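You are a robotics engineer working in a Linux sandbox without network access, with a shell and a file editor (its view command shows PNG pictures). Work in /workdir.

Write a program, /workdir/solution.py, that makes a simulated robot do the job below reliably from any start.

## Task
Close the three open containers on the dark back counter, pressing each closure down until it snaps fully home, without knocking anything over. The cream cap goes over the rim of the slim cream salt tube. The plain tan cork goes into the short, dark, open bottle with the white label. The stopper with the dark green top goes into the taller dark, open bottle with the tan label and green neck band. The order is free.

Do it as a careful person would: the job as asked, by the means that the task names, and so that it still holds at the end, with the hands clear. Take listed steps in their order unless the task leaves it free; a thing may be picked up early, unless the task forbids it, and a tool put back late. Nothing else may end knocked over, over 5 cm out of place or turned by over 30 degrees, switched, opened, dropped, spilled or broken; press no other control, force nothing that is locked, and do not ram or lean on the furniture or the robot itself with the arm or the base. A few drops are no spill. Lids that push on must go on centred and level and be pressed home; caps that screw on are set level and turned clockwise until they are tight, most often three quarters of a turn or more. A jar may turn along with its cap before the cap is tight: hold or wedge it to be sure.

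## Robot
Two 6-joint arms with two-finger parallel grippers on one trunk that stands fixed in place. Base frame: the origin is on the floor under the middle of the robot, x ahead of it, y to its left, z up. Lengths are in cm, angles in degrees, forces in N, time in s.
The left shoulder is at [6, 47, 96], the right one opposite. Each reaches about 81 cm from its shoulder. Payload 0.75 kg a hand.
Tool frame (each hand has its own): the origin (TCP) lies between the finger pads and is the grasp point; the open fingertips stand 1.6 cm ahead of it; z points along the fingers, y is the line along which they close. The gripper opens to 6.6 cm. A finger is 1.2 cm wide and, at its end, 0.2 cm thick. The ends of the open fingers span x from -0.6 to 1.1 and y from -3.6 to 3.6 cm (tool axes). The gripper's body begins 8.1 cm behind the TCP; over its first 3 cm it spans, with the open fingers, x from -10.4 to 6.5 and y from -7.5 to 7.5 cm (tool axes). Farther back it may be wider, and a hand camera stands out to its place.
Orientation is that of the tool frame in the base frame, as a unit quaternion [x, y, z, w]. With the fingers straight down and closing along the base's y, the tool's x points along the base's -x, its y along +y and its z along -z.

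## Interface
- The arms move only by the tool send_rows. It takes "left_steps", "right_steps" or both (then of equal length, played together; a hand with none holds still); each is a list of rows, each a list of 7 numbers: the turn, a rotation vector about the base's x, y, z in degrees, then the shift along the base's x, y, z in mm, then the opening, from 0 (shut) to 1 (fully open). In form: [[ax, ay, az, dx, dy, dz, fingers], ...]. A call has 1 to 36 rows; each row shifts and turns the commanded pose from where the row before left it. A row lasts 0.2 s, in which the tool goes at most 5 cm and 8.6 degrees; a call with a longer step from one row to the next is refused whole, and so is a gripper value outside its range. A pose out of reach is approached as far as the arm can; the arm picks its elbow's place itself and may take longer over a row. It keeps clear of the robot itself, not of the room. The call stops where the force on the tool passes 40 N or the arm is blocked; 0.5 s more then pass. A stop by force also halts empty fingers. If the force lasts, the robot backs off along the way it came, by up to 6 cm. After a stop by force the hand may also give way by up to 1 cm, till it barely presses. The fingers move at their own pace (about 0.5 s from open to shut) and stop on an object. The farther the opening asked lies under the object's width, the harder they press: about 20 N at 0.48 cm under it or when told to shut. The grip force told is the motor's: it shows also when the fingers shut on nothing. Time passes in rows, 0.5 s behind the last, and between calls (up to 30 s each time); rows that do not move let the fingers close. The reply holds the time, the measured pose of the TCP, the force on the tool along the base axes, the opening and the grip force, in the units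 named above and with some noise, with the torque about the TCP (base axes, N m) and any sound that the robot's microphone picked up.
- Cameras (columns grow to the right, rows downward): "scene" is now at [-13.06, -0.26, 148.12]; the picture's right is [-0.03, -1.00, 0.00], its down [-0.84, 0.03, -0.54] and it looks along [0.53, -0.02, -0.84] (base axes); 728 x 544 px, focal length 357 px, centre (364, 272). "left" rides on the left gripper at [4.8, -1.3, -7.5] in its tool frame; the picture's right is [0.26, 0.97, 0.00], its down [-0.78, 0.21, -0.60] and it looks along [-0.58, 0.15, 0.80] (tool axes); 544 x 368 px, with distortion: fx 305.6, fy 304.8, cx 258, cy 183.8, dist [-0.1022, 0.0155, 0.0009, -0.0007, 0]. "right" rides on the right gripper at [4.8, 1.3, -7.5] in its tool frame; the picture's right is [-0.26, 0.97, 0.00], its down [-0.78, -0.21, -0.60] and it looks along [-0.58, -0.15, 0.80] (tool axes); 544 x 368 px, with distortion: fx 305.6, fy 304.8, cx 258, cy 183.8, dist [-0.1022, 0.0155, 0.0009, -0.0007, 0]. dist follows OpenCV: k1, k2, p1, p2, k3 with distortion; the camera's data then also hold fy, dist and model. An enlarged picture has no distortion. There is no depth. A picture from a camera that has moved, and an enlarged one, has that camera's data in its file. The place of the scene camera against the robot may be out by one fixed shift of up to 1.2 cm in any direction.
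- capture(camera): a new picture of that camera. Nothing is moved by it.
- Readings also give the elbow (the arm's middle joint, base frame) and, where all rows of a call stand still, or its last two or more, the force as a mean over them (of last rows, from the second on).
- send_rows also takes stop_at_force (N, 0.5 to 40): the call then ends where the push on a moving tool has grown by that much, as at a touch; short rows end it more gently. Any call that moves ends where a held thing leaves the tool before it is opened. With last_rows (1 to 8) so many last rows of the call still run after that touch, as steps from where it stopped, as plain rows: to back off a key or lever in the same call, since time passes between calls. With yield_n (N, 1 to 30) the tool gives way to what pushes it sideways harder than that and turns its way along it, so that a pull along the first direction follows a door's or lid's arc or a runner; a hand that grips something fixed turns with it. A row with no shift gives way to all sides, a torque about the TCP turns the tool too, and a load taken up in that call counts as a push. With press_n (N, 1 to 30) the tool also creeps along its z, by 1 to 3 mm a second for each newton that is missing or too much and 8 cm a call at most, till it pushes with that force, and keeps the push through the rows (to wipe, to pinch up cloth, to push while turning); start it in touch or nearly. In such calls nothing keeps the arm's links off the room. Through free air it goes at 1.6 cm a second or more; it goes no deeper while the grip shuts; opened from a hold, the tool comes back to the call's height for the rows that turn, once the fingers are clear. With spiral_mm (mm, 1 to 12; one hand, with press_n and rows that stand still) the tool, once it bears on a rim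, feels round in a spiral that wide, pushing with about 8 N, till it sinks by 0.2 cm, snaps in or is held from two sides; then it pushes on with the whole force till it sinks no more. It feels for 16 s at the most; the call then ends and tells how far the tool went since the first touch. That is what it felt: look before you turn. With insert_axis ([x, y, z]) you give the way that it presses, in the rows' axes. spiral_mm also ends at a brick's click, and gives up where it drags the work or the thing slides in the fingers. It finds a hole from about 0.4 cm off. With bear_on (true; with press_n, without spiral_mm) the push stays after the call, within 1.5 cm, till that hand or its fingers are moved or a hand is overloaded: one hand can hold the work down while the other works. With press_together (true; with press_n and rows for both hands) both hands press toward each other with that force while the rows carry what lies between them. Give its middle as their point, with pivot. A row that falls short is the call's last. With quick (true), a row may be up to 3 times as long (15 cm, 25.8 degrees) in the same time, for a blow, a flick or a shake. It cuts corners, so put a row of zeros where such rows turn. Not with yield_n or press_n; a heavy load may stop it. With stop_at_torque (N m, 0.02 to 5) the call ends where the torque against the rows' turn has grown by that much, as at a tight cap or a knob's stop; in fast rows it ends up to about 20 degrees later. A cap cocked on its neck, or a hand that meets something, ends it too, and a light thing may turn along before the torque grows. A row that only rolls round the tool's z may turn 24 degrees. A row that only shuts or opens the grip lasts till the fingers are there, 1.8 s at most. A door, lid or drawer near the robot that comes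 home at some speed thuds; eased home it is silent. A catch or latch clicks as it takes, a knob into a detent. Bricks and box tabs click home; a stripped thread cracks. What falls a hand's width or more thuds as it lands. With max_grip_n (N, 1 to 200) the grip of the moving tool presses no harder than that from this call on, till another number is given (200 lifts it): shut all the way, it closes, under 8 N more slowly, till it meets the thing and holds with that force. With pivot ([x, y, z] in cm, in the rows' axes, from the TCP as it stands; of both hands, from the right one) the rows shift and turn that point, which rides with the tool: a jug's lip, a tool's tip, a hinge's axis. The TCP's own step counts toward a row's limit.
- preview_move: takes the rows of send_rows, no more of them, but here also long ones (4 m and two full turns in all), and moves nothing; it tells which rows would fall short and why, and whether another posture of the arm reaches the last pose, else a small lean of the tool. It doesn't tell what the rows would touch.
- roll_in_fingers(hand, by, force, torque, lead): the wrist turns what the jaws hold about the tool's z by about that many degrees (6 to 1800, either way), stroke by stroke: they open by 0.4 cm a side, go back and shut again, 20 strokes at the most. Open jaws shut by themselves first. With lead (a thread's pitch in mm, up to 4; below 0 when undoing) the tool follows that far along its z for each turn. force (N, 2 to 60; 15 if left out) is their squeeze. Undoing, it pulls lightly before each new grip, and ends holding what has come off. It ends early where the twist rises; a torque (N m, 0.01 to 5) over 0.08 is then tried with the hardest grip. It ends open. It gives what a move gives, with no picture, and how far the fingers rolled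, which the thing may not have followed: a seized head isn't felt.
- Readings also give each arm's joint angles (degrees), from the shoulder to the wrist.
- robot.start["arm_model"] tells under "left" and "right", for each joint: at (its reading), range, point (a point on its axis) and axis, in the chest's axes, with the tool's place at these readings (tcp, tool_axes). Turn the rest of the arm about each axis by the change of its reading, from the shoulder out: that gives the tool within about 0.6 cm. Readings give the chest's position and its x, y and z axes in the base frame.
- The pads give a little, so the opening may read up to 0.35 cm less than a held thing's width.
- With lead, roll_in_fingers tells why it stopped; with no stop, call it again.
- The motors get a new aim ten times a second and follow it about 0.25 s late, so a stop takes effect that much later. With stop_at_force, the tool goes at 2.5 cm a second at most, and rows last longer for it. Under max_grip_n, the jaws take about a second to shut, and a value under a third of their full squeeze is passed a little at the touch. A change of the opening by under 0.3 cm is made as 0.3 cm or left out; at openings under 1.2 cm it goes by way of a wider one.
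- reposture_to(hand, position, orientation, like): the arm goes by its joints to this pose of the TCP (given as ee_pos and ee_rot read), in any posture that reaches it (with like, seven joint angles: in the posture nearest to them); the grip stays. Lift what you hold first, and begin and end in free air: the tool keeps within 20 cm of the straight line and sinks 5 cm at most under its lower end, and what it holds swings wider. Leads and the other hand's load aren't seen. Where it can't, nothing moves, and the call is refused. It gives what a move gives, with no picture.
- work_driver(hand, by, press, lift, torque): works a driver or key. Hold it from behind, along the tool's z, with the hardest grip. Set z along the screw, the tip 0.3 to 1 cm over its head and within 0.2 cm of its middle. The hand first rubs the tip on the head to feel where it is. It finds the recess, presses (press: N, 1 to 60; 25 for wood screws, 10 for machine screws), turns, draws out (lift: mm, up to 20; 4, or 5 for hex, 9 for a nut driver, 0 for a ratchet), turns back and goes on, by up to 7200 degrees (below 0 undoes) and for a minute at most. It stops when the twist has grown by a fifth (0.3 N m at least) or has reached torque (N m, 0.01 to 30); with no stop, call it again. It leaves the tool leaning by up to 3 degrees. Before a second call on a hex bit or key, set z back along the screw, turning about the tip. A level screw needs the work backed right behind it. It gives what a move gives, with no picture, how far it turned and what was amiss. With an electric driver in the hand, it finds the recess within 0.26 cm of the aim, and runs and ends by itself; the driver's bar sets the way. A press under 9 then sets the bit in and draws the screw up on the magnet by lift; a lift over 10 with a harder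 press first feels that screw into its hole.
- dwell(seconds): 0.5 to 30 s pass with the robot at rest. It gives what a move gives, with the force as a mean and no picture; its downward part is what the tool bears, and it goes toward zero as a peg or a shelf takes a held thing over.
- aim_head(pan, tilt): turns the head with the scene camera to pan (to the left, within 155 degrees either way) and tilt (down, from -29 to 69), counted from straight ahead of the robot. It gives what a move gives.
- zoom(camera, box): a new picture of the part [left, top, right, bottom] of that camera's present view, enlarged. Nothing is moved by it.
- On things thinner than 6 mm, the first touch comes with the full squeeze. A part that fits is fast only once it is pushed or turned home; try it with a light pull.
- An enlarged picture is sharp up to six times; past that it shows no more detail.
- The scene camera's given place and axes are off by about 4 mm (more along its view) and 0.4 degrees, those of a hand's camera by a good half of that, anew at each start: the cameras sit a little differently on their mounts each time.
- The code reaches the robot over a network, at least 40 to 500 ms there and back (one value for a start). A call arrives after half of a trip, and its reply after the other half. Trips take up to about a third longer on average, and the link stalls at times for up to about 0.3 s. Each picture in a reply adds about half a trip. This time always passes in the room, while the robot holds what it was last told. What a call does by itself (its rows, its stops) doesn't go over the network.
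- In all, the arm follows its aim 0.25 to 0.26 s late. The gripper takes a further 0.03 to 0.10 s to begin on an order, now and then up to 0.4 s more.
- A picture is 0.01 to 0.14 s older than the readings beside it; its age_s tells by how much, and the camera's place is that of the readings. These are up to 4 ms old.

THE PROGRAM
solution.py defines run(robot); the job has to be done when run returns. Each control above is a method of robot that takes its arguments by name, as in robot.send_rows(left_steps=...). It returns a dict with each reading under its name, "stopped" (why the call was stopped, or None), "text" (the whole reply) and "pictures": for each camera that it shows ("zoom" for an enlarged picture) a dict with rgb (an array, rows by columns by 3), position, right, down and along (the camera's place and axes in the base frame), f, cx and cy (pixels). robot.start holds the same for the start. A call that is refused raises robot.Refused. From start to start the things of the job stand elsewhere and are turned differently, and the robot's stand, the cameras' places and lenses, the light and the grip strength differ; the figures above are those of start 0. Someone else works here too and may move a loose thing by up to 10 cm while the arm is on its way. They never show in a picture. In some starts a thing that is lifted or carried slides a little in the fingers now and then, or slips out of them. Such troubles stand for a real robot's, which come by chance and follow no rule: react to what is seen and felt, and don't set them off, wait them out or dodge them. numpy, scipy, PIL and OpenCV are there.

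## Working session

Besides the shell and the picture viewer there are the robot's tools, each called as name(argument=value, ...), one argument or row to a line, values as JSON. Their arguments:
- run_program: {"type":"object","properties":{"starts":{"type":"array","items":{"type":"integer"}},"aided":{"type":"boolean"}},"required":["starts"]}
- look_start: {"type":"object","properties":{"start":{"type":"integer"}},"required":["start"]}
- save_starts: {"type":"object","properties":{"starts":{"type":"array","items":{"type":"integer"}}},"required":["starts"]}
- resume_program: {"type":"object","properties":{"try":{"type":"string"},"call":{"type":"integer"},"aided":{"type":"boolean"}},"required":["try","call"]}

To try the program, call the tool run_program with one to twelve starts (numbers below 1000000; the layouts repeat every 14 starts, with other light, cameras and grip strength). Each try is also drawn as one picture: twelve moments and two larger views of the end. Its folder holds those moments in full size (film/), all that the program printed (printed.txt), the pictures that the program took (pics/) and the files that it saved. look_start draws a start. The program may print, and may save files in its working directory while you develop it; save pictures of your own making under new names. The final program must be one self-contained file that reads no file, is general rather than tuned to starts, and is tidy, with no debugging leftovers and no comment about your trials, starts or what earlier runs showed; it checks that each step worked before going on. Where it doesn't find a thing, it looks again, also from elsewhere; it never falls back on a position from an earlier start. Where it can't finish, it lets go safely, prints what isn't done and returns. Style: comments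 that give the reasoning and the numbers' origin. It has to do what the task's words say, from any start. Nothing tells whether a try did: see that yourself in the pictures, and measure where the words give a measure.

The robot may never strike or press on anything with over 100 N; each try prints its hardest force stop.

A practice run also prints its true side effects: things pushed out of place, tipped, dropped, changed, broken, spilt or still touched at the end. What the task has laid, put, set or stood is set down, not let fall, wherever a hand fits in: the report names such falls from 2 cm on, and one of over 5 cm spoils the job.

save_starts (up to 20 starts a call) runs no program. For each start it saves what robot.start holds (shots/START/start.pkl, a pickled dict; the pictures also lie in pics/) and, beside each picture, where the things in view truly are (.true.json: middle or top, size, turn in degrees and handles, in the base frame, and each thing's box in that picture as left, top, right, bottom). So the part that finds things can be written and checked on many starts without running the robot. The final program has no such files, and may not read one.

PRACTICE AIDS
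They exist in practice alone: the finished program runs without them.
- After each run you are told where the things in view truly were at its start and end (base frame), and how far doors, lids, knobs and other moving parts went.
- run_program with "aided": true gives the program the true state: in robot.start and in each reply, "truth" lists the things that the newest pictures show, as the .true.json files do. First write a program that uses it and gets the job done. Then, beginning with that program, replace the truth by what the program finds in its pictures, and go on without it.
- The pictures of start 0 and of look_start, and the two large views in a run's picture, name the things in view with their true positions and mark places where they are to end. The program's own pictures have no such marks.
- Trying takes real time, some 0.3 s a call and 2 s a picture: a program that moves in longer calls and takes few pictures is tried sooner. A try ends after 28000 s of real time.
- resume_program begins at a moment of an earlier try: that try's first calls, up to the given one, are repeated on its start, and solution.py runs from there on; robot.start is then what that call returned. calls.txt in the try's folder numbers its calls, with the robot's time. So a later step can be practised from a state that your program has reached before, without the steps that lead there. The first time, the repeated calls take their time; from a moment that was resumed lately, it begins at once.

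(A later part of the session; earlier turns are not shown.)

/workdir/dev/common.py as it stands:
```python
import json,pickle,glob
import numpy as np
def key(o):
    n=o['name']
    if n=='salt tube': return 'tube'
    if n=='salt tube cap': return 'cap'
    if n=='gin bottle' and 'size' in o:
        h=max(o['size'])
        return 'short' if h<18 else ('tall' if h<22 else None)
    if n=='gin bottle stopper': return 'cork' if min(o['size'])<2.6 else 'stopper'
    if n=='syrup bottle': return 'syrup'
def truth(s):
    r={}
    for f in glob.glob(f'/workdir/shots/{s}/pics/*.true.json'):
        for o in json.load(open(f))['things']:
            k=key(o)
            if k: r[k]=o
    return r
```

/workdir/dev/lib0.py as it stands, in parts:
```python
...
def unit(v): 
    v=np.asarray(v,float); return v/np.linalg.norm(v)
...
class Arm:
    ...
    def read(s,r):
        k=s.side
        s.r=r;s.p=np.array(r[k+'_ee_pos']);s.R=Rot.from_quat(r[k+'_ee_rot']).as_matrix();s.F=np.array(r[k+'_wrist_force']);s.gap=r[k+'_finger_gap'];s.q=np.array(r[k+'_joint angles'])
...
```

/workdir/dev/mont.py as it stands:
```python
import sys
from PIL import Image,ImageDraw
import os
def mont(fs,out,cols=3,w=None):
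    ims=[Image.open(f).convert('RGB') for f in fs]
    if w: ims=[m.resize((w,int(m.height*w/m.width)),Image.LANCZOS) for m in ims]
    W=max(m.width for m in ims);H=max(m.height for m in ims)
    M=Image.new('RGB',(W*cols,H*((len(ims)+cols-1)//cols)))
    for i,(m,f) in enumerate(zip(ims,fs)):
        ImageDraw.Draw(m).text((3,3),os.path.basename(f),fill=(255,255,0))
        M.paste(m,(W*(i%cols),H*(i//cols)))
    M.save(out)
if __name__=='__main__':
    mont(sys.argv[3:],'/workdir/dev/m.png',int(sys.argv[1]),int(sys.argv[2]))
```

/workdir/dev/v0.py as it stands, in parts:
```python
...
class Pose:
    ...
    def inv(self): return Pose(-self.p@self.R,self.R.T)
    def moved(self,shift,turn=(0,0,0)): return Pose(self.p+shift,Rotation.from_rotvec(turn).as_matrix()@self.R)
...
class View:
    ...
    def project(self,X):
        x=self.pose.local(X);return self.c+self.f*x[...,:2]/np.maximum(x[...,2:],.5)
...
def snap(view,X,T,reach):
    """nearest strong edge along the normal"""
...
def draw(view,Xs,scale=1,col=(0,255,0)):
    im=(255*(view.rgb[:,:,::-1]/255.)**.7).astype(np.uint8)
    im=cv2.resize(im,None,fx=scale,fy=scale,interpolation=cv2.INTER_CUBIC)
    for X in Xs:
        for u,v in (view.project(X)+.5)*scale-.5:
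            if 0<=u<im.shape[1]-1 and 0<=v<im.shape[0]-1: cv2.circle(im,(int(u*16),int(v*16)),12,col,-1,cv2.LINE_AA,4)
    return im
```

```bash
cd /workdir/dev && cat > f1.py <<'E'
from v0 import *
import pickle
np.set_printoptions(precision=2,suppress=True,linewidth=200)
st,log=pickle.load(open('../runs/006_start14/log.pkl','rb'))
V=[]
for n,kw,r in log:
    if 'left_ee_pos' in r: last=r
    if n=='zoom' and kw['box'] in([0,0,544,368],[130,40,400,222]):
        c=kw['camera'];v=View(r['pictures']['zoom']);T=Pose(last[c+'_ee_pos'],Rotation.from_quat(last[c+'_ee_rot']).as_matrix())
        v.pose=T.inv()@v.pose;V.append((c,last[c+'_finger_gap'],v))
def wire(gap):
    out=[]
    for s in(1,-1):
        a=np.array([[x,s*(gap/2+y),1.6] for x,y in((-.35,0),(.85,0),(.85,.2),(-.35,.2))]);b=np.array([[x,s*(gap/2+y),-5] for x,y in((-2.7,.6),(2.7,.6),(2.7,2.9),(-2.7,2.9))])
        for i in range(4): out+=[np.linspace(a[i],b[i],40),np.linspace(a[i],a[i-1],8)]
    return out
if __name__=='__main__':
    print([(c,g) for c,g,v in V[::2]],V[0][2].pose.p,V[-1][2].pose.p)
    ims=[draw(V[i][2],wire(V[i][1]),1.15) for i in(0,4,5,8,12,13)]
    cv2.imwrite('m.png',np.vstack([np.hstack(ims[:3]),np.hstack(ims[3:])]))
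E
python3 f1.py
```

```text
[('left', 6.6), ('left', 4.61), ('left', 2.59), ('left', 0.0), ('right', 6.6), ('right', 4.61), ('right', 2.59), ('right', 0.0)] [ 4.83 -1.3  -7.53] [ 4.77  1.15 -7.73]
```

View /workdir/dev/m.png

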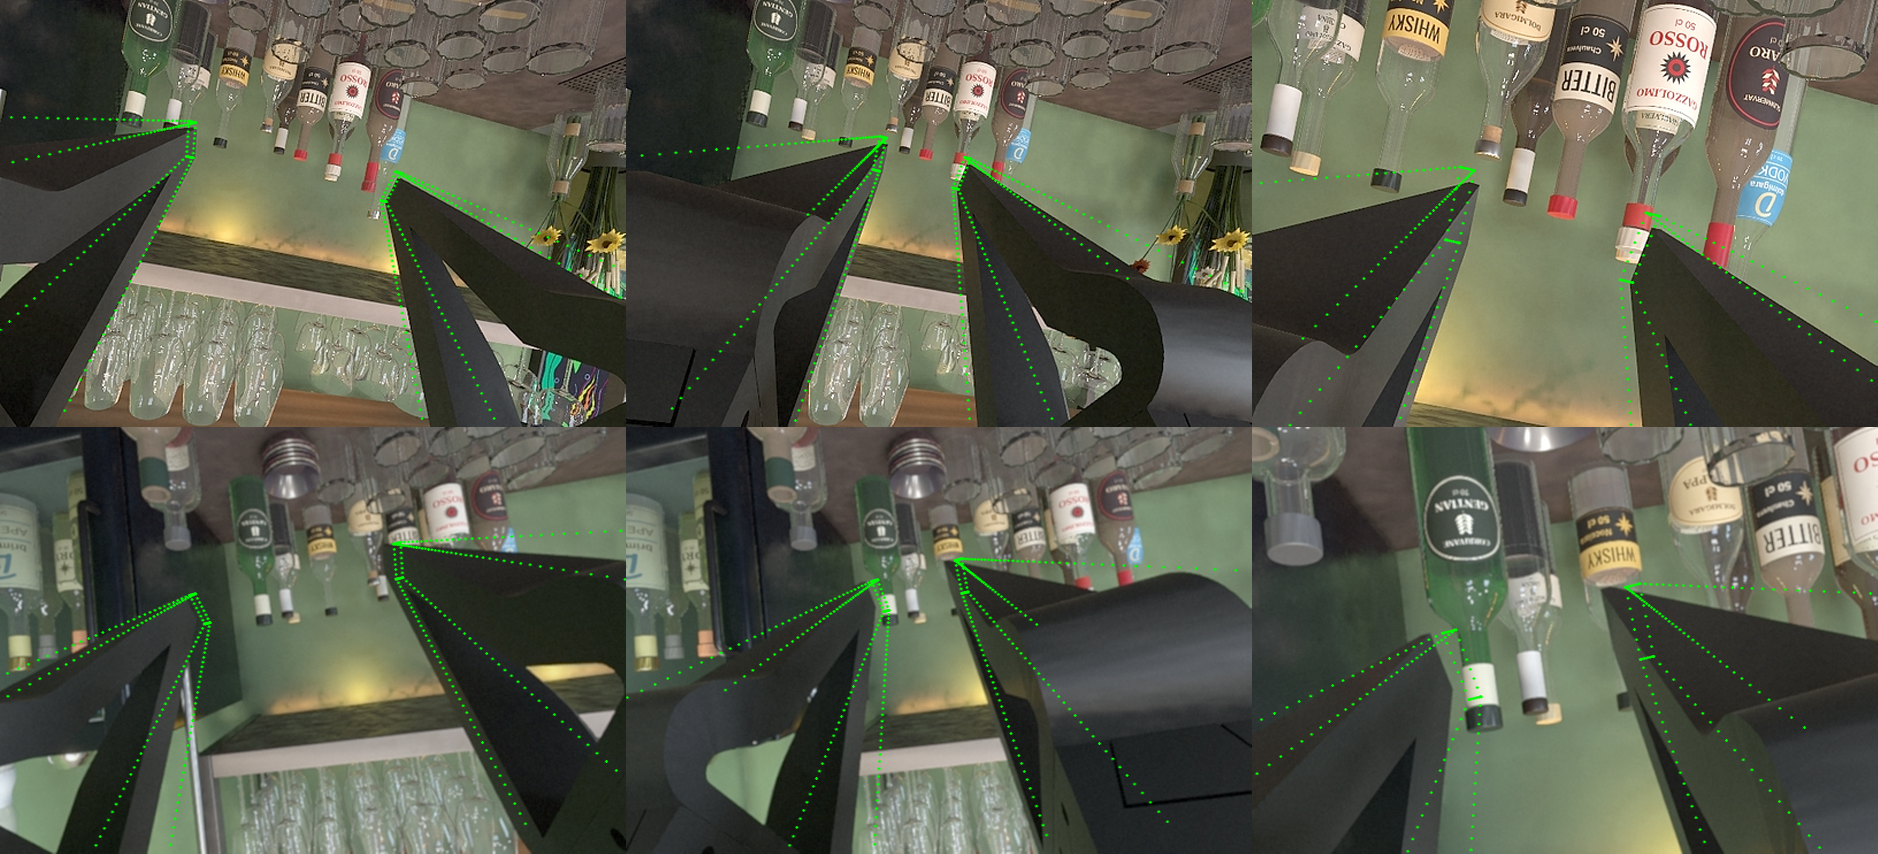

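```bash
cd /workdir/dev && cat > f2.py <<'E'
from f1 import *
from scipy.optimize import least_squares
def model(p,gap,side):
    w,sm,sp,yi,si,th,so=p
    near=-1 if side=='left' else 1
    d=np.linspace(.1,3,30);X=[];T=[]
    for s in(1,-1):
        def line(x,sx,y,sy): 
            P=np.c_[x+sx*d,s*(gap/2+y+sy*d),1.6-d];X.append(P);T.append(np.tile(unit(P[1]-P[0]),(len(P),1)))
        line(.3-w/2,-sm,yi,si);line(.3+w/2,sp,yi+th,so)
        P=np.c_[np.linspace(.3-w*.4,.3+w*.4,12),np.full(12,s*(gap/2+yi)),np.full(12,1.6)];X.append(P);T.append(np.tile([1.,0,0],(12,1)))
    return np.vstack(X),np.vstack(T)
V=[x for x in V if x[1]>2]
for c,g,v in V: v.read=v.pose
def setcam(x):
    for c,g,v in V:
        e=x[7:13] if c=='left' else x[13:19];v.pose=v.read.moved(e[:3],e[3:])
x0=np.r_[1.2,.36,.28,0,.09,.2,.35,np.zeros(12)];x=x0.copy();x[7]=.25;x[14]=.3;x[13]=.1
sig=np.r_[.1,.2,.2,.1,.1,.1,.2,[.3,.3,.3,.005,.005,.005]*2]
for reach in(14,12,10,8,6,4,3,3,2):
    setcam(x);obs=[]
    for c,g,v in V:
        X,T=model(x[:7],g,c);n,off,w=snap(v,X,T,reach);obs.append((v.project(X)+n*off[:,None],n,w))
    def f(x):
        setcam(x)
        return np.concatenate([w*((v.project(model(x[:7],g,c)[0])-u)*n).sum(1) for (c,g,v),(u,n,w) in zip(V,obs)]+[np.repeat((x-x0)/sig*.5,20)])
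    r=least_squares(f,x,loss='cauchy',f_scale=reach/4);x=r.x
print(x[:7].round(3).tolist(),x[7:13],x[13:],np.median(abs(r.fun)))
setcam(x)
ims=[draw(V[i][2],[model(x[:7],V[i][1],V[i][0])[0]]) for i in(0,3,6,9)]
cv2.imwrite('m.png',np.vstack([np.hstack(ims[:2]),np.hstack(ims[2:])]))
E
python3 f2.py; cp m.png m2.png; cd ..; python3 dev/mont.py 6 300 $(ls runs/006_start14/pics/*.png | tail -n +12 | head -9) $(ls runs/006_start14/pics/*.png | tail -n 17 | head -9)
```

```text
[1.008, 0.358, 0.202, 0.007, 0.1, 0.147, 0.433] [ 0.06 -0.13  0.12  0.    0.   -0.  ] [-0.08  0.38  0.01 -0.   -0.    0.  ] 0.20743152100997075
```

View /workdir/dev/m2.png

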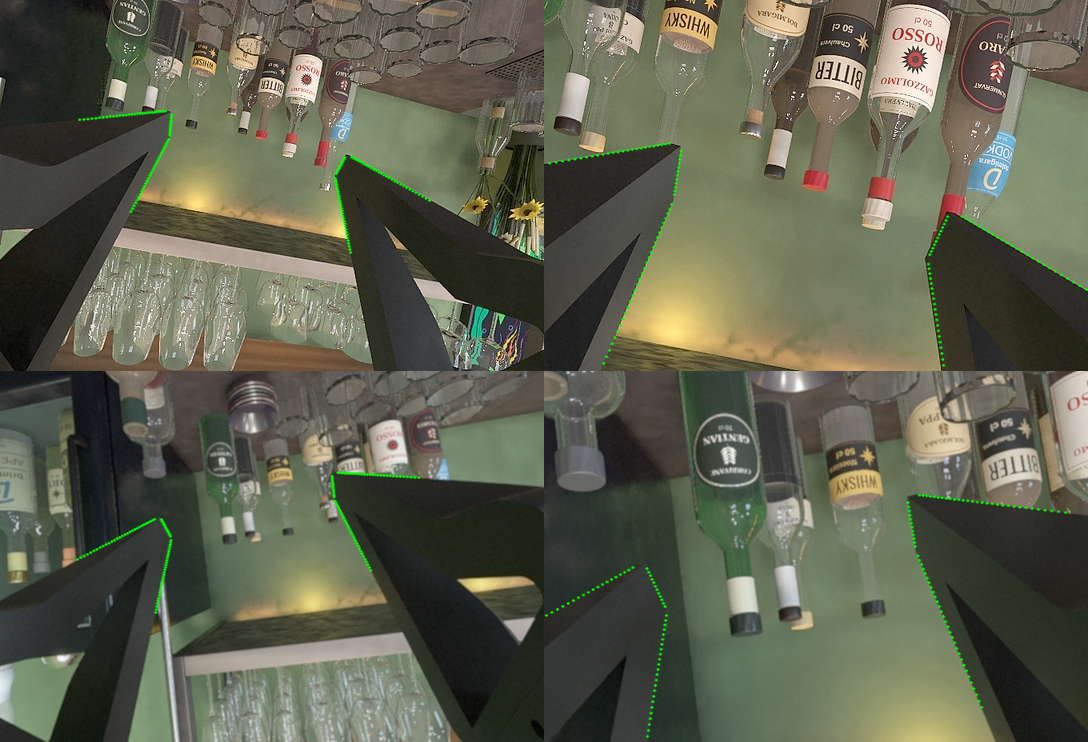

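View /workdir/dev/m.png

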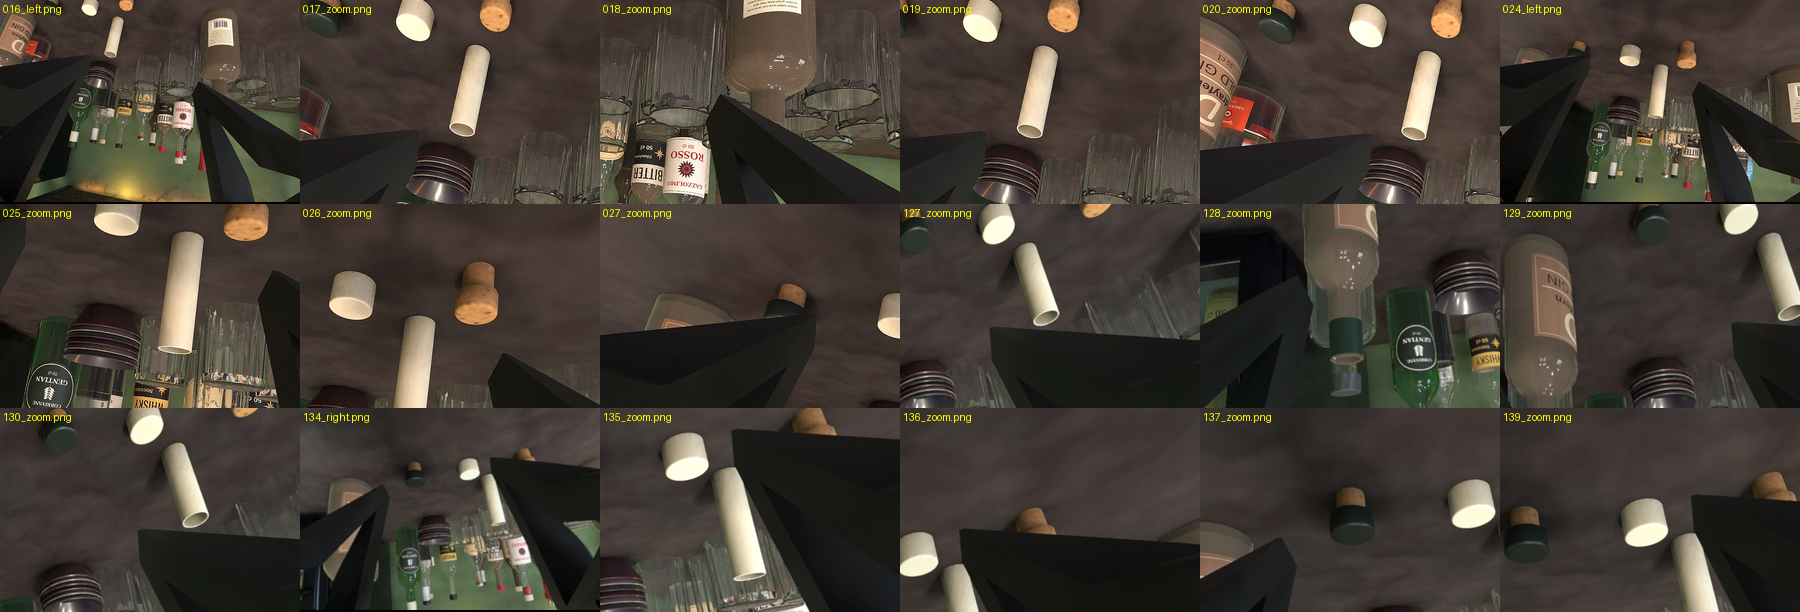

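```bash
cd /workdir/dev && cat > p1_geo.py <<'E'
import cv2
import numpy as np
from scipy.spatial.transform import Rotation

UP = np.array([0.0, 0.0, 1.0])
COUNTER_Z = 74.0  # height of the counter top above the floor


# ---------------------------------------------------------------- geometry

def unit(v):
    v = np.asarray(v, float)
    return v / np.maximum(np.linalg.norm(v, axis=-1, keepdims=True), 1e-12)


def norm(v):
    return np.linalg.norm(v, axis=-1)


def turned(rotvec):
    return cv2.Rodrigues(np.asarray(rotvec, float))[0]


def turn_of(matrix):
    return Rotation.from_matrix(matrix).as_rotvec()


def swing(a, b):
    """Rotation vector of the shortest turn from direction a to direction b."""
    axis = np.cross(a, b)
    return unit(axis) * np.arctan2(norm(axis), np.dot(a, b))


class Pose:
    """A rigid placement: origin p, and axes as the columns of R."""

    def __init__(self, p, R=None):
        self.p = np.array(p, float)
        self.R = np.eye(3) if R is None else np.array(R, float)

    def __matmul__(self, other):
        return Pose(self.world(other.p), self.R @ other.R)

    @property
    def z(self):
        return self.R[:, 2]

    def world(self, x):
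        return np.asarray(x) @ self.R.T + self.p

    def local(self, x):
        return (np.asarray(x) - self.p) @ self.R

    def inv(self):
        return Pose(-self.p @ self.R, self.R.T)

    def moved(self, shift, turn=(0, 0, 0)):
        """Shifted, and turned about its own origin, both in the outer frame's axes."""
        return Pose(self.p + shift, turned(turn) @ self.R)

    def way_to(self, other):
        return other.p - self.p, turn_of(other.R @ self.R.T)

    def toward(self, other, share):
        shift, turn = self.way_to(other)
        return self.moved(share * shift, share * turn)


def box_distance(x, low, high):
    out = np.maximum(np.asarray(low) - x, x - np.asarray(high))
    return norm(np.maximum(out, 0)) + np.minimum(out.max(-1), 0)


def rod_distance(x, a, b):
    share = np.clip((x - a) @ (b - a) / np.dot(b - a, b - a), 0, 1)
    return norm(x - a - share[..., None] * (b - a))


def in_sight(points, eye, distance, margin):
    """Which points' rays to the eye miss a body, given by its distance function."""
    ray = unit(eye - points)
    end = norm(eye - points) - 2.5  # the last stretch lies in the camera's own housing
    run = np.full(len(points), 0.1)
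    free = np.ones(len(points), bool)
    while True:
        live = np.flatnonzero(free & (run < end))
        if not len(live):
            return free
        d = distance(points[live] + run[live, None] * ray[live])
        free[live] = d > margin
        run[live] += np.maximum(0.7 * d, 0.15)


class Shape:
    """A solid of revolution about z, standing on z = 0.

    The rows run from the foot up the outside and over the top. Each holds a radius, a
    height, whether that circle shows as a line even off the outline, and the paint of
    the band up to the next row.
    """

    def __init__(self, *rows):
        r, h, self.crease, self.paint = zip(*rows)
        self.r, self.h = np.array(r, float), np.array(h, float)
        self.normal = unit(np.c_[np.diff(self.h), -np.diff(self.r)])
        self.radius, self.height = self.r.max(), self.h.max()
        self.outside = slice(np.flatnonzero(self.h == 0)[-1], self.h.argmax() + 1)

    def radius_at(self, h):
        return np.interp(h, self.h[self.outside], self.r[self.outside])

    def distance(self, x):
        h = x[..., 2]
        side = np.hypot(x[..., 0], x[..., 1]) - self.radius_at(h)
        end = np.maximum(-h, h - self.height)
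        return np.where((side > 0) & (end > 0), np.hypot(side, end), np.maximum(side, end))

    def ring(self, i, share, angles):
        """Points at the given angles, that share of the way along band i."""
        r = self.r[i] + share * (self.r[i + 1] - self.r[i])
        h = self.h[i] + share * (self.h[i + 1] - self.h[i])
        return np.stack(np.broadcast_arrays(r * np.cos(angles), r * np.sin(angles), h), -1)

    def shares(self, i, step):
        length = np.hypot(self.r[i + 1] - self.r[i], self.h[i + 1] - self.h[i])
        count = max(1, int(length / step))
        return (np.arange(count) + 0.5) / count

    def edges(self, eye, step):
        """Points and tangents of the outline and the creases, as seen from the eye."""
        bearing = np.arctan2(eye[1], eye[0])
        # Band i faces the eye where a[i] * cos(angle - bearing) + b[i] is positive.
        a = self.normal[:, 0] * np.hypot(eye[0], eye[1])
        b = self.normal[:, 1] * (eye[2] - self.h[:-1]) - self.normal[:, 0] * self.r[:-1]
        points, tangents = [], []
        for i in range(len(a)):
            if abs(b[i]) < a[i]:
                for angle in bearing + np.array([1, -1]) * np.arccos(-b[i] / a[i]):
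                    points.append(self.ring(i, self.shares(i, step), angle))
                    tangents.append(unit(points[-1] - self.ring(i, 0.0, angle)))
            if i > 0:
                count = 2 * max(4, int(np.pi * self.r[i] / step))
                angles = (np.arange(count) + 0.5) * 2 * np.pi / count
                below, above = (a[j] * np.cos(angles) + b[j] > 0 for j in (i - 1, i))
                angles = bearing + angles[below | above if self.crease[i] else below ^ above]
                points.append(self.ring(i, 0.0, angles))
                tangents.append(np.c_[-np.sin(angles), np.cos(angles), 0 * angles])
        points, tangents = np.vstack(points), np.vstack(tangents)
        seen = in_sight(points, eye, self.distance, -0.01)
        return points[seen], tangents[seen]

    def patches(self, eye, step):
        """Points of the painted surface that face the eye, and their paints."""
        points, paints = [], []
        for i, (out, up) in enumerate(self.normal):
            for share in self.shares(i, step) if self.paint[i] else ():
                count = max(6, int(2 * np.pi * self.ring(i, share, 0.0)[0] / step))
                angles = np.arange(count) * 2 * np.pi / count
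                ring = self.ring(i, share, angles)
                normals = np.c_[out * np.cos(angles), out * np.sin(angles), 0 * angles + up]
                points.append(ring[(normals * unit(eye - ring)).sum(1) > 0.25])
                paints += [self.paint[i]] * len(points[-1])
        points = np.vstack(points)
        seen = in_sight(points, eye, self.distance, -0.01)
        return points[seen], np.array(paints, int)[seen]


# Paints, numbered by their channel in View.features (0 and 1 hold the edges).
PLAIN, CREAM, CORK, GREEN, GLASS = 0, 2, 3, 4, 5

# Profiles, measured by fitting outlines to enlarged pictures from several sides.
SHAPES = {
    "cap": Shape((0, 1.8, 0, PLAIN), (1.25, 1.8, 0, PLAIN), (1.25, 0, 0, PLAIN),
                 (1.45, 0, 1, CREAM), (1.45, 1.92, 0, PLAIN), (1.38, 2.0, 0, CREAM),
                 (0, 2.0, 0, PLAIN)),
    "cork": Shape((0, 0, 0, CORK), (0.84, 0, 0, PLAIN), (0.9, 0.15, 0, CORK), (0.9, 1.6, 0, PLAIN),
                  (1.2, 1.6, 0, CORK), (1.2, 2.88, 0, PLAIN), (1.1, 3.0, 0, CORK),
                  (0, 3.0, 0, PLAIN)),
    "stopper": Shape((0, 0, 0, CORK), (0.84, 0, 0, PLAIN), (0.9, 0.15, 0, CORK), (0.9, 1.6, 0, PLAIN),
                     (1.45, 1.6, 0, GREEN), (1.45, 2.8, 0, PLAIN), (1.28, 3.0, 0, GREEN),
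                     (0, 3.0, 0, PLAIN)),
    "tube": Shape((0, 0, 0, PLAIN), (1.2, 0, 0, CREAM), (1.2, 8.8, 0, PLAIN),
                  (1.1, 8.8, 1, PLAIN), (1.1, 0.2, 0, PLAIN)),
    "short": Shape((0, 0, 0, PLAIN), (3.2, 0, 0, PLAIN), (3.4, 0.4, 0, GLASS), (3.4, 11.0, 0, GLASS),
                   (3.2, 12.0, 0, GLASS), (2.6, 12.7, 0, GLASS), (1.5, 13.1, 0, GLASS), (1.2, 13.6, 0, GLASS),
                   (1.2, 16.2, 1, PLAIN), (0.9, 16.2, 1, PLAIN), (0.9, 13, 0, PLAIN)),
    "tall": Shape((0, 0, 0, PLAIN), (2.9, 0, 0, PLAIN), (3.1, 0.4, 0, GLASS), (3.1, 12.2, 0, GLASS),
                  (2.8, 13.4, 0, GLASS), (2.1, 14.3, 0, GLASS), (1.4, 14.9, 0, GLASS), (1.2, 15.6, 0, GLASS),
                  (1.2, 17.7, 1, GREEN), (1.2, 21.0, 1, PLAIN), (0.9, 21.0, 1, PLAIN),
                  (0.9, 18, 0, PLAIN)),
}


class Thing:
    """A closure or a container; its pose is that of the middle of its foot."""

    def __init__(self, name, pose):
        self.name, self.shape, self.pose = name, SHAPES[name], pose

    def at_height(self, h):
        return self.pose.world(UP * h)

    @property
    def middle(self):
        return self.at_height(self.shape.height / 2)

    @property
    def top(self):
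        return self.at_height(self.shape.height)

    @property
    def lean(self):
        return np.degrees(np.arccos(np.clip(self.pose.z[2], -1, 1)))

    def distance(self, x):
        return self.shape.distance(self.pose.local(x))

    def edges(self, eye, step):
        return self.shape.edges(self.pose.local(eye), step)


class Gripper:
    """The hand's solid in the tool frame, from its data sheet and pictures of its outline."""

    TIP = np.array([0.3, 0.0, 1.6])  # midway between the fingers' ends
    BOXES = (((-2.7, -7.5, -11.2), (2.2, 7.5, -7.6)),     # finger rail
             ((2.0, -2.6, -9.2), (6.5, 2.6, -6.8)),       # hand camera
             ((-10.6, -2.6, -13.5), (-2.5, 2.6, -8.1)),   # bracket opposite the camera
             ((-3.3, -3.3, -23.0), (3.3, 3.3, -11.0)))    # wrist

    def __init__(self, pose, gap):
        self.pose, self.gap = pose, gap

    @staticmethod
    def section(back):
        """A finger's x from, x to, y from and y to (y from its end's inner edge) that far
        back from its end. It tapers, and toes in so that only the end touches."""
        return (np.maximum(-0.2 - 0.36 * back, -2.7), 0.8 + 0.2 * back,
                0.1 * back, np.minimum(0.15 + 0.433 * back, 2.8))

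    def distance(self, x):
        x = self.pose.local(x)
        f = np.stack([x[..., 0], abs(x[..., 1]) - self.gap / 2, x[..., 2]], -1)
        back = self.TIP[2] - f[..., 2]
        x0, x1, y0, y1 = self.section(np.clip(back, 0, 7))
        taper = 0.92 * np.max([x0 - f[..., 0], f[..., 0] - x1, y0 - f[..., 1],
                               f[..., 1] - y1, -back, back - 7], 0)
        root = box_distance(f, (-2.7, 0.55, -8.1), (2.8, 2.8, -3.9))
        return np.min([taper, root] + [box_distance(x, *box) for box in self.BOXES], 0)

    def edges(self, eye, step):
        """The three edges of each finger's last 3 cm that outline it for its own camera."""
        lines = []
        back = np.arange(0.1, 3, step)
        x0, x1, y0, y1 = self.section(back)
        across = np.arange(-0.1, 0.75, step / 2)
        for side in (1, -1):
            lines += [np.c_[x0, side * (self.gap / 2 + y0), self.TIP[2] - back],
                      np.c_[x1, side * (self.gap / 2 + y1), self.TIP[2] - back],
                      np.c_[across, 0 * across + side * self.gap / 2, 0 * across + self.TIP[2]]]
        return np.vstack(lines), np.vstack([unit(np.gradient(e, axis=0)) for e in lines])


E
cat > p2_vis.py <<'E'
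# ------------------------------------------------------------------ vision

def ramp(x, zero, one):
    return np.clip((x - zero) / (one - zero), 0, 1)


def sample(image, uv, border=cv2.BORDER_CONSTANT):
    uv = uv.astype(np.float32)
    return cv2.remap(image, uv[..., 0], uv[..., 1], cv2.INTER_LINEAR, borderMode=border)


def opponent(rgb):
    """Brightness, red against green, and green against blue."""
    return np.dstack([rgb.mean(2), rgb[..., 0] - rgb[..., 1], rgb[..., 1] - rgb[..., 2]])


def slack(shift, turn):
    """How far a pose may be off, as standard deviations in cm and degrees."""
    return np.r_[np.ones(3) * shift, np.radians(np.ones(3) * turn)] + 1e-6


class View:
    """An enlarged, hence undistorted, picture from a camera that rides on a rig (the head
    or a hand). Correcting the rig's pose corrects the picture's."""

    def __init__(self, picture, rig, mount):
        self.rgb = picture["rgb"].astype(np.float32) + 8  # the offset tames grain in the dark
        self.f, self.centre = picture["f"], np.array([picture["cx"], picture["cy"]])
        self.size = np.array(self.rgb.shape[1::-1])
        self.rig, self.mount = rig, mount
        self.tone = self.toned(self.rgb)

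    @staticmethod
    def toned(rgb):
        """The root evens out grain; hue counts extra, for brown glass on a brown counter."""
        return cv2.GaussianBlur(opponent(np.sqrt(rgb)) * np.float32([1, 1.5, 1.5]), (0, 0), 1.0)

    @property
    def pose(self):
        return self.rig.pose @ self.mount

    def project(self, x):
        x = self.pose.local(x)
        return self.centre + self.f * x[..., :2] / np.maximum(x[..., 2:], 0.1)

    def shows(self, uv):
        return ((uv > 3) & (uv < self.size - 4)).all(-1)

    def pixel(self, x):
        """The size of a pixel at that point, in cm."""
        return max(self.pose.local(x)[2], 3.0) / self.f

    def normals(self, points, tangents):
        along = unit(self.project(points + 0.01 * tangents) - self.project(points))
        return along[..., ::-1] * [-1, 1]

    def features(self, scale):
        """The picture shrunk by scale, as six channels: edge direction (as cosine and sine
        of twice its angle, fading where the edge is faint) and likeness to each paint."""
        rgb = cv2.resize(self.rgb, None, fx=scale, fy=scale, interpolation=cv2.INTER_AREA)
        gy, gx = np.gradient(self.toned(rgb), axis=(0, 1))
        xx, yy, xy = (gx * gx).sum(2), (gy * gy).sum(2), (gx * gy).sum(2)
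        # Dividing by the strength round about leaves an edge's crest above its flanks;
        # 0.05 is the gradient of the counter's mottle.
        total = 0.5 * (xx + yy + cv2.dilate(xx + yy, np.ones((3, 3)))) + 0.05 ** 2
        # Log colour against the counter's takes out the light and the camera's cast.
        # Typical values: cream (1.2, -0.08, 0.09), cork (0.8, 0.16, 0.38),
        # green (-0.1, -0.22, 0.08), brown glass (0.3, 0, 0.09).
        colour = opponent(np.log(cv2.GaussianBlur(rgb, (0, 0), 0.8))) - self.rig.counter_colour
        light, red, yellow = colour.transpose(2, 0, 1)
        cream = ramp(light, 0.3, 0.7) * ramp(red, 0.12, 0.05) * ramp(yellow, 0.3, 0.22)
        cork = ramp(yellow, 0.14, 0.26) * ramp(red, 0.0, 0.08) * ramp(red, 0.5, 0.35)
        green = ramp(red, -0.12, -0.2) * ramp(yellow, -0.05, 0.0) * ramp(light, 0.7, 0.4)
        glass = ramp(yellow, 0.015, 0.05) * ramp(red, -0.15, -0.08) * ramp(light, -0.2, 0.1)
        return np.dstack([(xx - yy) / total, 2 * xy / total,
                          cream, cork, green, glass]).astype(np.float32)

    def snap(self, uv, normals, reach):
        """For each point, the offset along its normal to the best edge within reach (both
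        in pixels), and a weight that is 0 where there is none."""
        steps = np.arange(-reach - 1, reach + 1.1, 0.5)
        lines = uv[:, None] + steps[:, None] * normals[:, None]
        beside = (normals[:, ::-1] * [-2, 2])[:, None]
        profile = np.mean([sample(self.tone, lines + k * beside, cv2.BORDER_REPLICATE)
                           for k in (-1, 0, 1)], 0)
        slope = norm(profile[:, 2:] - profile[:, :-2])
        before, here, after, steps = slope[:, :-2], slope[:, 1:-1], slope[:, 2:], steps[2:-2]
        merit = (here >= before) * (here > after) * np.sqrt(here)
        best = (merit * np.exp(-0.5 * (steps / reach) ** 2)).argmax(1)
        a, b, c, found = (m[np.arange(len(uv)), best] for m in (before, here, after, merit > 0))
        offset = steps[best] + 0.25 * (a - c) / np.minimum(a - 2 * b + c, -1e-6)
        weight = found * ramp(b, 0.04, 0.14) * self.shows(uv)
        return np.where(weight > 0, offset, 0), weight


class Sight:
    """What one view should show of one body, with the parts hidden by others left out."""

    def __init__(self, view, body, blockers=(), above=-np.inf):
        self.view, self.body = view, body
        self.blockers = [b for b in blockers if b is not body]
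        self.above = above
        self.pixel = view.pixel(body.top if isinstance(body, Thing) else body.pose.p)
        self.step = max(0.1, 3 * self.pixel)
        points, tangents = body.edges(view.pose.p, self.step)
        keep = self.visible(points)
        self.share = keep.sum() / max(1, (points[:, 2] > above).sum())
        self.points, self.tangents = points[keep], tangents[keep]

    def visible(self, points):
        world = self.body.pose.world(points)
        keep = self.view.shows(self.view.project(world)) & (points[:, 2] > self.above)
        for other in self.blockers:
            keep[keep] = in_sight(world[keep], self.view.pose.p, other.distance, 0.06)
        return keep

    def outline(self):
        """World points, pixels and picture normals of the edges at the present poses."""
        world = self.body.pose.world(self.points)
        normals = self.view.normals(world, self.tangents @ self.body.pose.R.T)
        return world, self.view.project(world), normals

    def template(self):
        """World points, each with the weights that turn View.features into a score: the
        first two channels sum to the edges' match and the others to the paints'."""
        world, _, (nx, ny) = (*self.outline()[:2], self.outline()[2].T)
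        edge = np.zeros((len(world), 6))
        edge[:, 0], edge[:, 1] = nx * nx - ny * ny, 2 * nx * ny
        shape, pose = self.body.shape, self.body.pose
        points, paints = shape.patches(pose.local(self.view.pose.p), 0.25 * shape.radius)
        keep = self.visible(points)
        weights = np.vstack([edge / max(1, len(edge)),
                             np.eye(6)[paints[keep]] / max(1, keep.sum())])
        return np.vstack([world, pose.world(points[keep])]), weights

    def support(self):
        """The share of the outline that lies on an edge of the picture."""
        if not len(self.points):
            return 0.0
        near = max(1.0, 0.03 / self.pixel)  # the profiles are true to about 0.3 mm
        offset, weight = self.view.snap(*self.outline()[1:], 3 * near)
        return np.mean((abs(offset) < near) & (weight > 0.3))


def likeness(sums):
    """One score from 0 to 1 out of a template's channel sums: edges and paint must agree."""
    return np.maximum(sums[..., :2].sum(-1), 0) * (0.15 + 0.85 * sums[..., 2:].sum(-1))


class Adjustment:
    """Gauss-Newton on the poses of the loose bodies, each held to its first pose by its slack."""

    def __init__(self, loose):
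        self.bodies = list(loose)
        self.prior = np.diag(np.concatenate(list(loose.values())) ** -2.0)
        self.total = np.zeros(len(self.prior))

    def step(self, matches):
        """Each match asks that world points of a sight move by offsets along picture normals."""
        left, right = self.prior.copy(), -self.prior @ self.total
        for sight, world, normals, offsets, weights in matches:
            camera = sight.view.pose
            x = camera.local(world)
            pull = np.c_[normals, -(normals * x[:, :2]).sum(1) / x[:, 2]]
            pull = (pull * sight.view.f / x[:, 2:]) @ camera.R.T
            jacobian = np.hstack([
                (int(body is sight.body) - int(body is sight.view.rig))
                * np.c_[pull, np.cross(world - body.pose.p, pull)] for body in self.bodies])
            left += jacobian.T @ (jacobian * weights[:, None])
            right += jacobian.T @ (weights * offsets)
        change = np.linalg.solve(left, right)
        self.total += change
        for body, twist in zip(self.bodies, change.reshape(-1, 6)):
            body.pose = body.pose.moved(twist[:3], twist[3:])


def refine(sights, loose, reach=0.25):
    """Draw the outlines onto the pictures' edges, from up to reach (cm) away."""
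    sights = [s for s in sights if len(s.points)]
    adjustment = Adjustment(loose)
    for cm in np.geomspace(reach, 0.05, 8):
        matches = []
        for sight in sights:
            pixels = max(2.0, cm / sight.pixel)
            world, uv, normals = sight.outline()
            offsets, weights = sight.view.snap(uv, normals, pixels)
            # Far edges are likely another thing's. Neighbours err alike, so a point
            # counts as no better than 1 pixel or 0.4 mm.
            weights /= (1 + (2.5 * offsets / pixels) ** 2) ** 2 * max(1, 0.04 / sight.pixel) ** 2
            matches.append((sight, world, normals, offsets, weights))
        adjustment.step(matches)


def search(sights, loose, reach, grain=0.08, rolls=(0,), sizes=(1,)):
    """Slide the joint template of one view's sights over the picture by up to reach (cm), at
    grain cm a pixel, and move the loose bodies to the best match. Returns its score."""
    sights = [s for s in sights if len(s.points) >= 8]
    if not sights:
        return 0.0
    view = sights[0].view
    pixel = np.median([s.pixel for s in sights])
    scale = min(1.0, pixel / grain)
    span = int(reach / pixel * scale) + 1
    templates = [s.template() for s in sights]
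    uv = view.project(np.vstack([t[0] for t in templates]))
    weights = np.vstack([t[1] for t in templates]).astype(np.float32) / len(sights)
    features = view.features(scale)
    last = np.array(features.shape[1::-1]) - 1
    features = np.pad(features, ((span, span), (span, span), (0, 0)))
    middle, width = uv.mean(0), 2 * span + 1
    shifts = np.dstack(np.meshgrid(*[np.arange(-span, span + 1)] * 2))
    nearness = 1 - 0.15 * (norm(shifts) / span) ** 2  # a tie goes to the nearer match
    best = (-1.0, None, None)
    for roll in rolls:
        for size in sizes:
            warp = size * turned(UP * np.radians(roll))[:2, :2]
            spots = np.rint(((uv - middle) @ warp + middle + 0.5) * scale - 0.5).astype(int)
            sums = np.zeros((width, width, 6), np.float32)
            for (u, v), weight in zip(np.clip(spots, 0, last), weights):
                sums += features[v:v + width, u:u + width] * weight
            score = likeness(sums) * nearness
            if score.max() > best[0]:
                best = (score.max(), warp, shifts.reshape(-1, 2)[score.argmax()] / scale)
    score, warp, shift = best
    goals = [(s.outline()[1] - middle) @ warp + middle + shift for s in sights]
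    adjustment = Adjustment(loose)
    for _ in range(3):
        matches = []
        for sight, goal in zip(sights, goals):
            world, now, _ = sight.outline()
            weight = np.full(len(world), 4 * scale ** 2 / len(world))  # good to half a grain
            matches += [(sight, world, np.tile(axis, (len(world), 1)), (goal - now) @ axis, weight)
                        for axis in np.eye(2)]
        adjustment.step(matches)
    return score


E
cat > dv.py <<'E'
import sys,pickle,time
sys.path.insert(0,'/workdir/dev')
import os
for _f in ('p1_geo','p2_vis','p3_arm','p4_plan','p5_task'):
    if os.path.exists(f'/workdir/dev/{_f}.py'): exec(compile(open(f'/workdir/dev/{_f}.py').read(),f'/workdir/dev/{_f}.py','exec'))
from common import truth
np.set_printoptions(precision=2,suppress=True,linewidth=200)
class Rig:
    def __init__(s,pose): s.pose=pose;s.read=pose;s.counter_colour=np.array([4.16,.17,.08])
def campose(p): return Pose(p['position'],Rotation.from_matrix(np.c_[p['right'],p['down'],p['along']]).as_matrix())
def undist(pic):
    if 'dist' not in pic: return pic
    K=np.array([[pic['f'],0,pic['cx']],[0,pic['fy'],pic['cy']],[0,0,1]]);K2=K.copy();K2[1,1]=K[0,0]
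    return dict(pic,rgb=cv2.undistort(pic['rgb'],K,np.array(pic['dist']),None,K2))
def draw(view,sights,scale=1):
    im=(255*((view.rgb[:,:,::-1]-8)/255.)**.7).astype(np.uint8)
    im=cv2.resize(im,None,fx=scale,fy=scale,interpolation=cv2.INTER_CUBIC)
    for s in sights:
        if s.view is view and len(s.points):
            for u,v in (s.outline()[1]+.5)*scale-.5: cv2.circle(im,(int(u*16),int(v*16)),10,(0,255,0),-1,cv2.LINE_AA,4)
    return im
def grid(ims,cols,out='/workdir/dev/m.png',w=None):
    if w: ims=[cv2.resize(m,None,fx=w/m.shape[1],fy=w/m.shape[1],interpolation=cv2.INTER_AREA) for m in ims]
    H=max(m.shape[0] for m in ims);W=max(m.shape[1] for m in ims);M=np.zeros((H*-(-len(ims)//cols),W*cols,3),np.uint8)
    for i,m in enumerate(ims): M[i//cols*H:i//cols*H+m.shape[0],i%cols*W:i%cols*W+m.shape[1]]=m
    cv2.imwrite(out,M)
E
cat > c2.py <<'E'
from dv import *
t=truth(0);things=[Thing(k,Pose([*t[k]['centre'][:2],74])) for k in SHAPES]
ST=[]
for run in('005_start0','005_start14','006_start14'):
    st,log=pickle.load(open(f'/workdir/runs/{run}/log.pkl','rb'));cur=None
    for n,kw,r in log:
        if 'left_ee_pos' in r: last=r;cur=None
        if n=='capture':
            c=kw['camera']
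            if c=='scene': rig=Rig(campose(r['pictures'][c]))
            else:
                rig=Gripper(Pose(last[c+'_ee_pos'],Rotation.from_quat(last[c+'_ee_rot']).as_matrix()),6.0);rig.counter_colour=np.array([4.16,.17,.08]);rig.read=rig.pose
            cur=[];ST.append((run,c,rig,cur))
        if n in('capture','zoom') and cur is not None:
            p=undist(list(r['pictures'].values())[0]);cur.append(View(p,rig,rig.pose.inv()@campose(p)))
good=[]
for run,c,rig,vs in ST:
    t0=time.time()
    v=vs[1] if c=='scene' else vs[0];bl=things+([rig] if c!='scene' else [])
    S=lambda v:[Sight(v,x,bl) for x in things]
    sl=slack(1,.5) if c=='scene' else slack(.6,4)
    ss=[s for s in S(v) if s.share>.4]
    sc=search(ss,{rig:sl},5,.25,rolls=(-6,-3,0,3,6),sizes=(.97,1,1.03))
    refine(S(v),{rig:sl},.7);refine(S(v),{rig:sl},.4)
    if c=='scene': vs[:]=vs[1:]
    ss=[s for x in vs for s in S(x) if len(s.points)>10];refine(ss,{rig:sl})
    d=rig.read.way_to(rig.pose);sup=np.mean([s.support() for s in ss])
    print(run,c,len(vs),'%.2f %.2f'%(sc,sup),d[0],np.degrees(d[1]),'%.1f'%(time.time()-t0))
    if len(vs)>1: good.append((c,rig,vs))
pickle.dump((things,good),open('st.pkl','wb'))
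E
python3 c2.py
```

```text
005_start0 scene 7 0.67 0.79 [-0.37  0.   -0.09] [-0.3  -0.46 -0.27] 0.7
005_start0 left 7 0.51 0.83 [ 0.65  0.46 -0.27] [ 3.84 -3.25 -0.24] 0.7
005_start0 left 1 0.53 0.74 [ 0.74  0.35 -0.83] [ 3.13 -4.15 -0.38] 0.6
005_start0 left 1 0.64 0.87 [ 0.54 -0.29 -0.3 ] [ 3.87 -3.94  1.3 ] 0.4
005_start0 left 1 0.60 0.86 [0.19 0.61 0.01] [ 3.2  -3.57  3.02] 0.4
005_start0 left 6 0.65 0.81 [0.39 0.   0.29] [ 2.24 -4.07  0.77] 0.5
005_start0 left 1 0.58 0.71 [0.29 0.03 0.06] [ 2.76 -4.24 -0.96] 0.4
005_start0 left 1 0.64 0.92 [ 0.19 -0.5   0.51] [ 1.66 -3.13 -2.12] 0.3
005_start0 left 5 0.56 0.78 [-0.01 -0.81  0.61] [ 1.72 -3.09 -2.15] 0.5
005_start0 right 7 0.39 0.88 [-0.04  0.31  0.05] [1.15 0.64 4.58] 0.7
005_start0 right 1 0.46 0.83 [ 0.05  0.39 -0.03] [1.32 1.54 4.56] 0.5
005_start0 right 1 0.68 0.85 [-0.17  0.27 -0.11] [1.   1.16 4.71] 0.3
005_start0 right 1 0.42 0.85 [-0.15  0.14 -0.12] [1.74 2.42 4.77] 0.5
005_start0 right 6 0.52 0.78 [-0.04 -0.03 -0.14] [0.15 1.74 4.52] 0.5
005_start0 right 1 0.60 0.88 [ 0.11  0.13 -0.09] [-0.05  1.45  4.15] 0.4
005_start0 right 1 0.50 0.85 [ 0.3  -0.02 -0.  ] [-1.38  1.39  3.26] 0.4
005_start0 right 5 0.55 0.71 [ 0.31 -0.24 -0.01] [-1.78  1.41  3.06] 0.5
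005_start14 scene 7 0.59 0.87 [-0.73  0.28  0.6 ] [ 0.01 -0.49 -0.04] 0.7
005_start14 left 7 0.51 0.84 [ 0.63  0.32 -0.29] [ 3.74 -2.61 -0.78] 0.7
005_start14 left 1 0.55 0.83 [ 0.3   0.26 -0.52] [ 3.28 -3.73 -0.6 ] 0.5
005_start14 left 1 0.64 0.84 [ 0.72 -0.26 -0.32] [ 2.96 -3.    0.92] 0.3
005_start14 left 1 0.61 0.90 [-0.38  0.28 -0.27] [ 3.35 -2.94  2.11] 0.4
005_start14 left 6 0.65 0.86 [ 0.52 -0.21  0.17] [ 1.74 -3.69  0.36] 0.5
005_start14 left 1 0.57 0.91 [ 0.26 -0.31 -0.09] [ 2.4  -3.84 -0.68] 0.4
005_start14 left 1 0.65 0.93 [ 0.19 -0.72  0.34] [ 1.52 -2.67 -2.51] 0.3
005_start14 left 5 0.53 0.88 [ 0.02 -0.98  0.42] [ 1.36 -2.77 -2.83] 0.4
005_start14 right 7 0.37 0.83 [-0.26  0.33 -0.04] [1.57 0.42 4.49] 0.8
005_start14 right 1 0.45 0.81 [-0.15  0.25 -0.16] [1.92 1.32 4.61] 0.5
005_start14 right 1 0.65 0.85 [-0.38  0.73 -0.19] [0.74 0.76 4.26] 0.3
005_start14 right 1 0.48 0.82 [-0.33 -0.13 -0.12] [2.3  2.62 4.61] 0.4
005_start14 right 6 0.58 0.81 [-0.06  0.32 -0.13] [0.   1.41 4.33] 0.5
005_start14 right 1 0.57 0.87 [-0.07  0.5  -0.15] [-0.32  0.89  3.81] 0.3
005_start14 right 1 0.52 0.79 [ 0.15  0.17 -0.05] [-1.33  1.13  3.16] 0.4
005_start14 right 5 0.53 0.67 [ 0.12  0.   -0.16] [-1.72  0.66  2.97] 0.4
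006_start14 scene 7 0.59 0.87 [-0.88  0.3   0.47] [-0.01 -0.61 -0.04] 0.6
006_start14 left 5 0.36 0.39 [-0.75 -1.12  1.22] [ 1.74 -3.38 -1.3 ] 0.5
006_start14 left 5 0.51 0.89 [ 0.03 -1.21  0.54] [ 0.94 -2.5  -3.53] 0.4
006_start14 right 5 0.58 0.79 [-0.14 -0.07 -0.43] [-1.91  0.65  3.32] 0.4
006_start14 right 5 0.42 0.75 [ 0.2  -0.1  -0.11] [-2.22  0.73  2.74] 0.4
```

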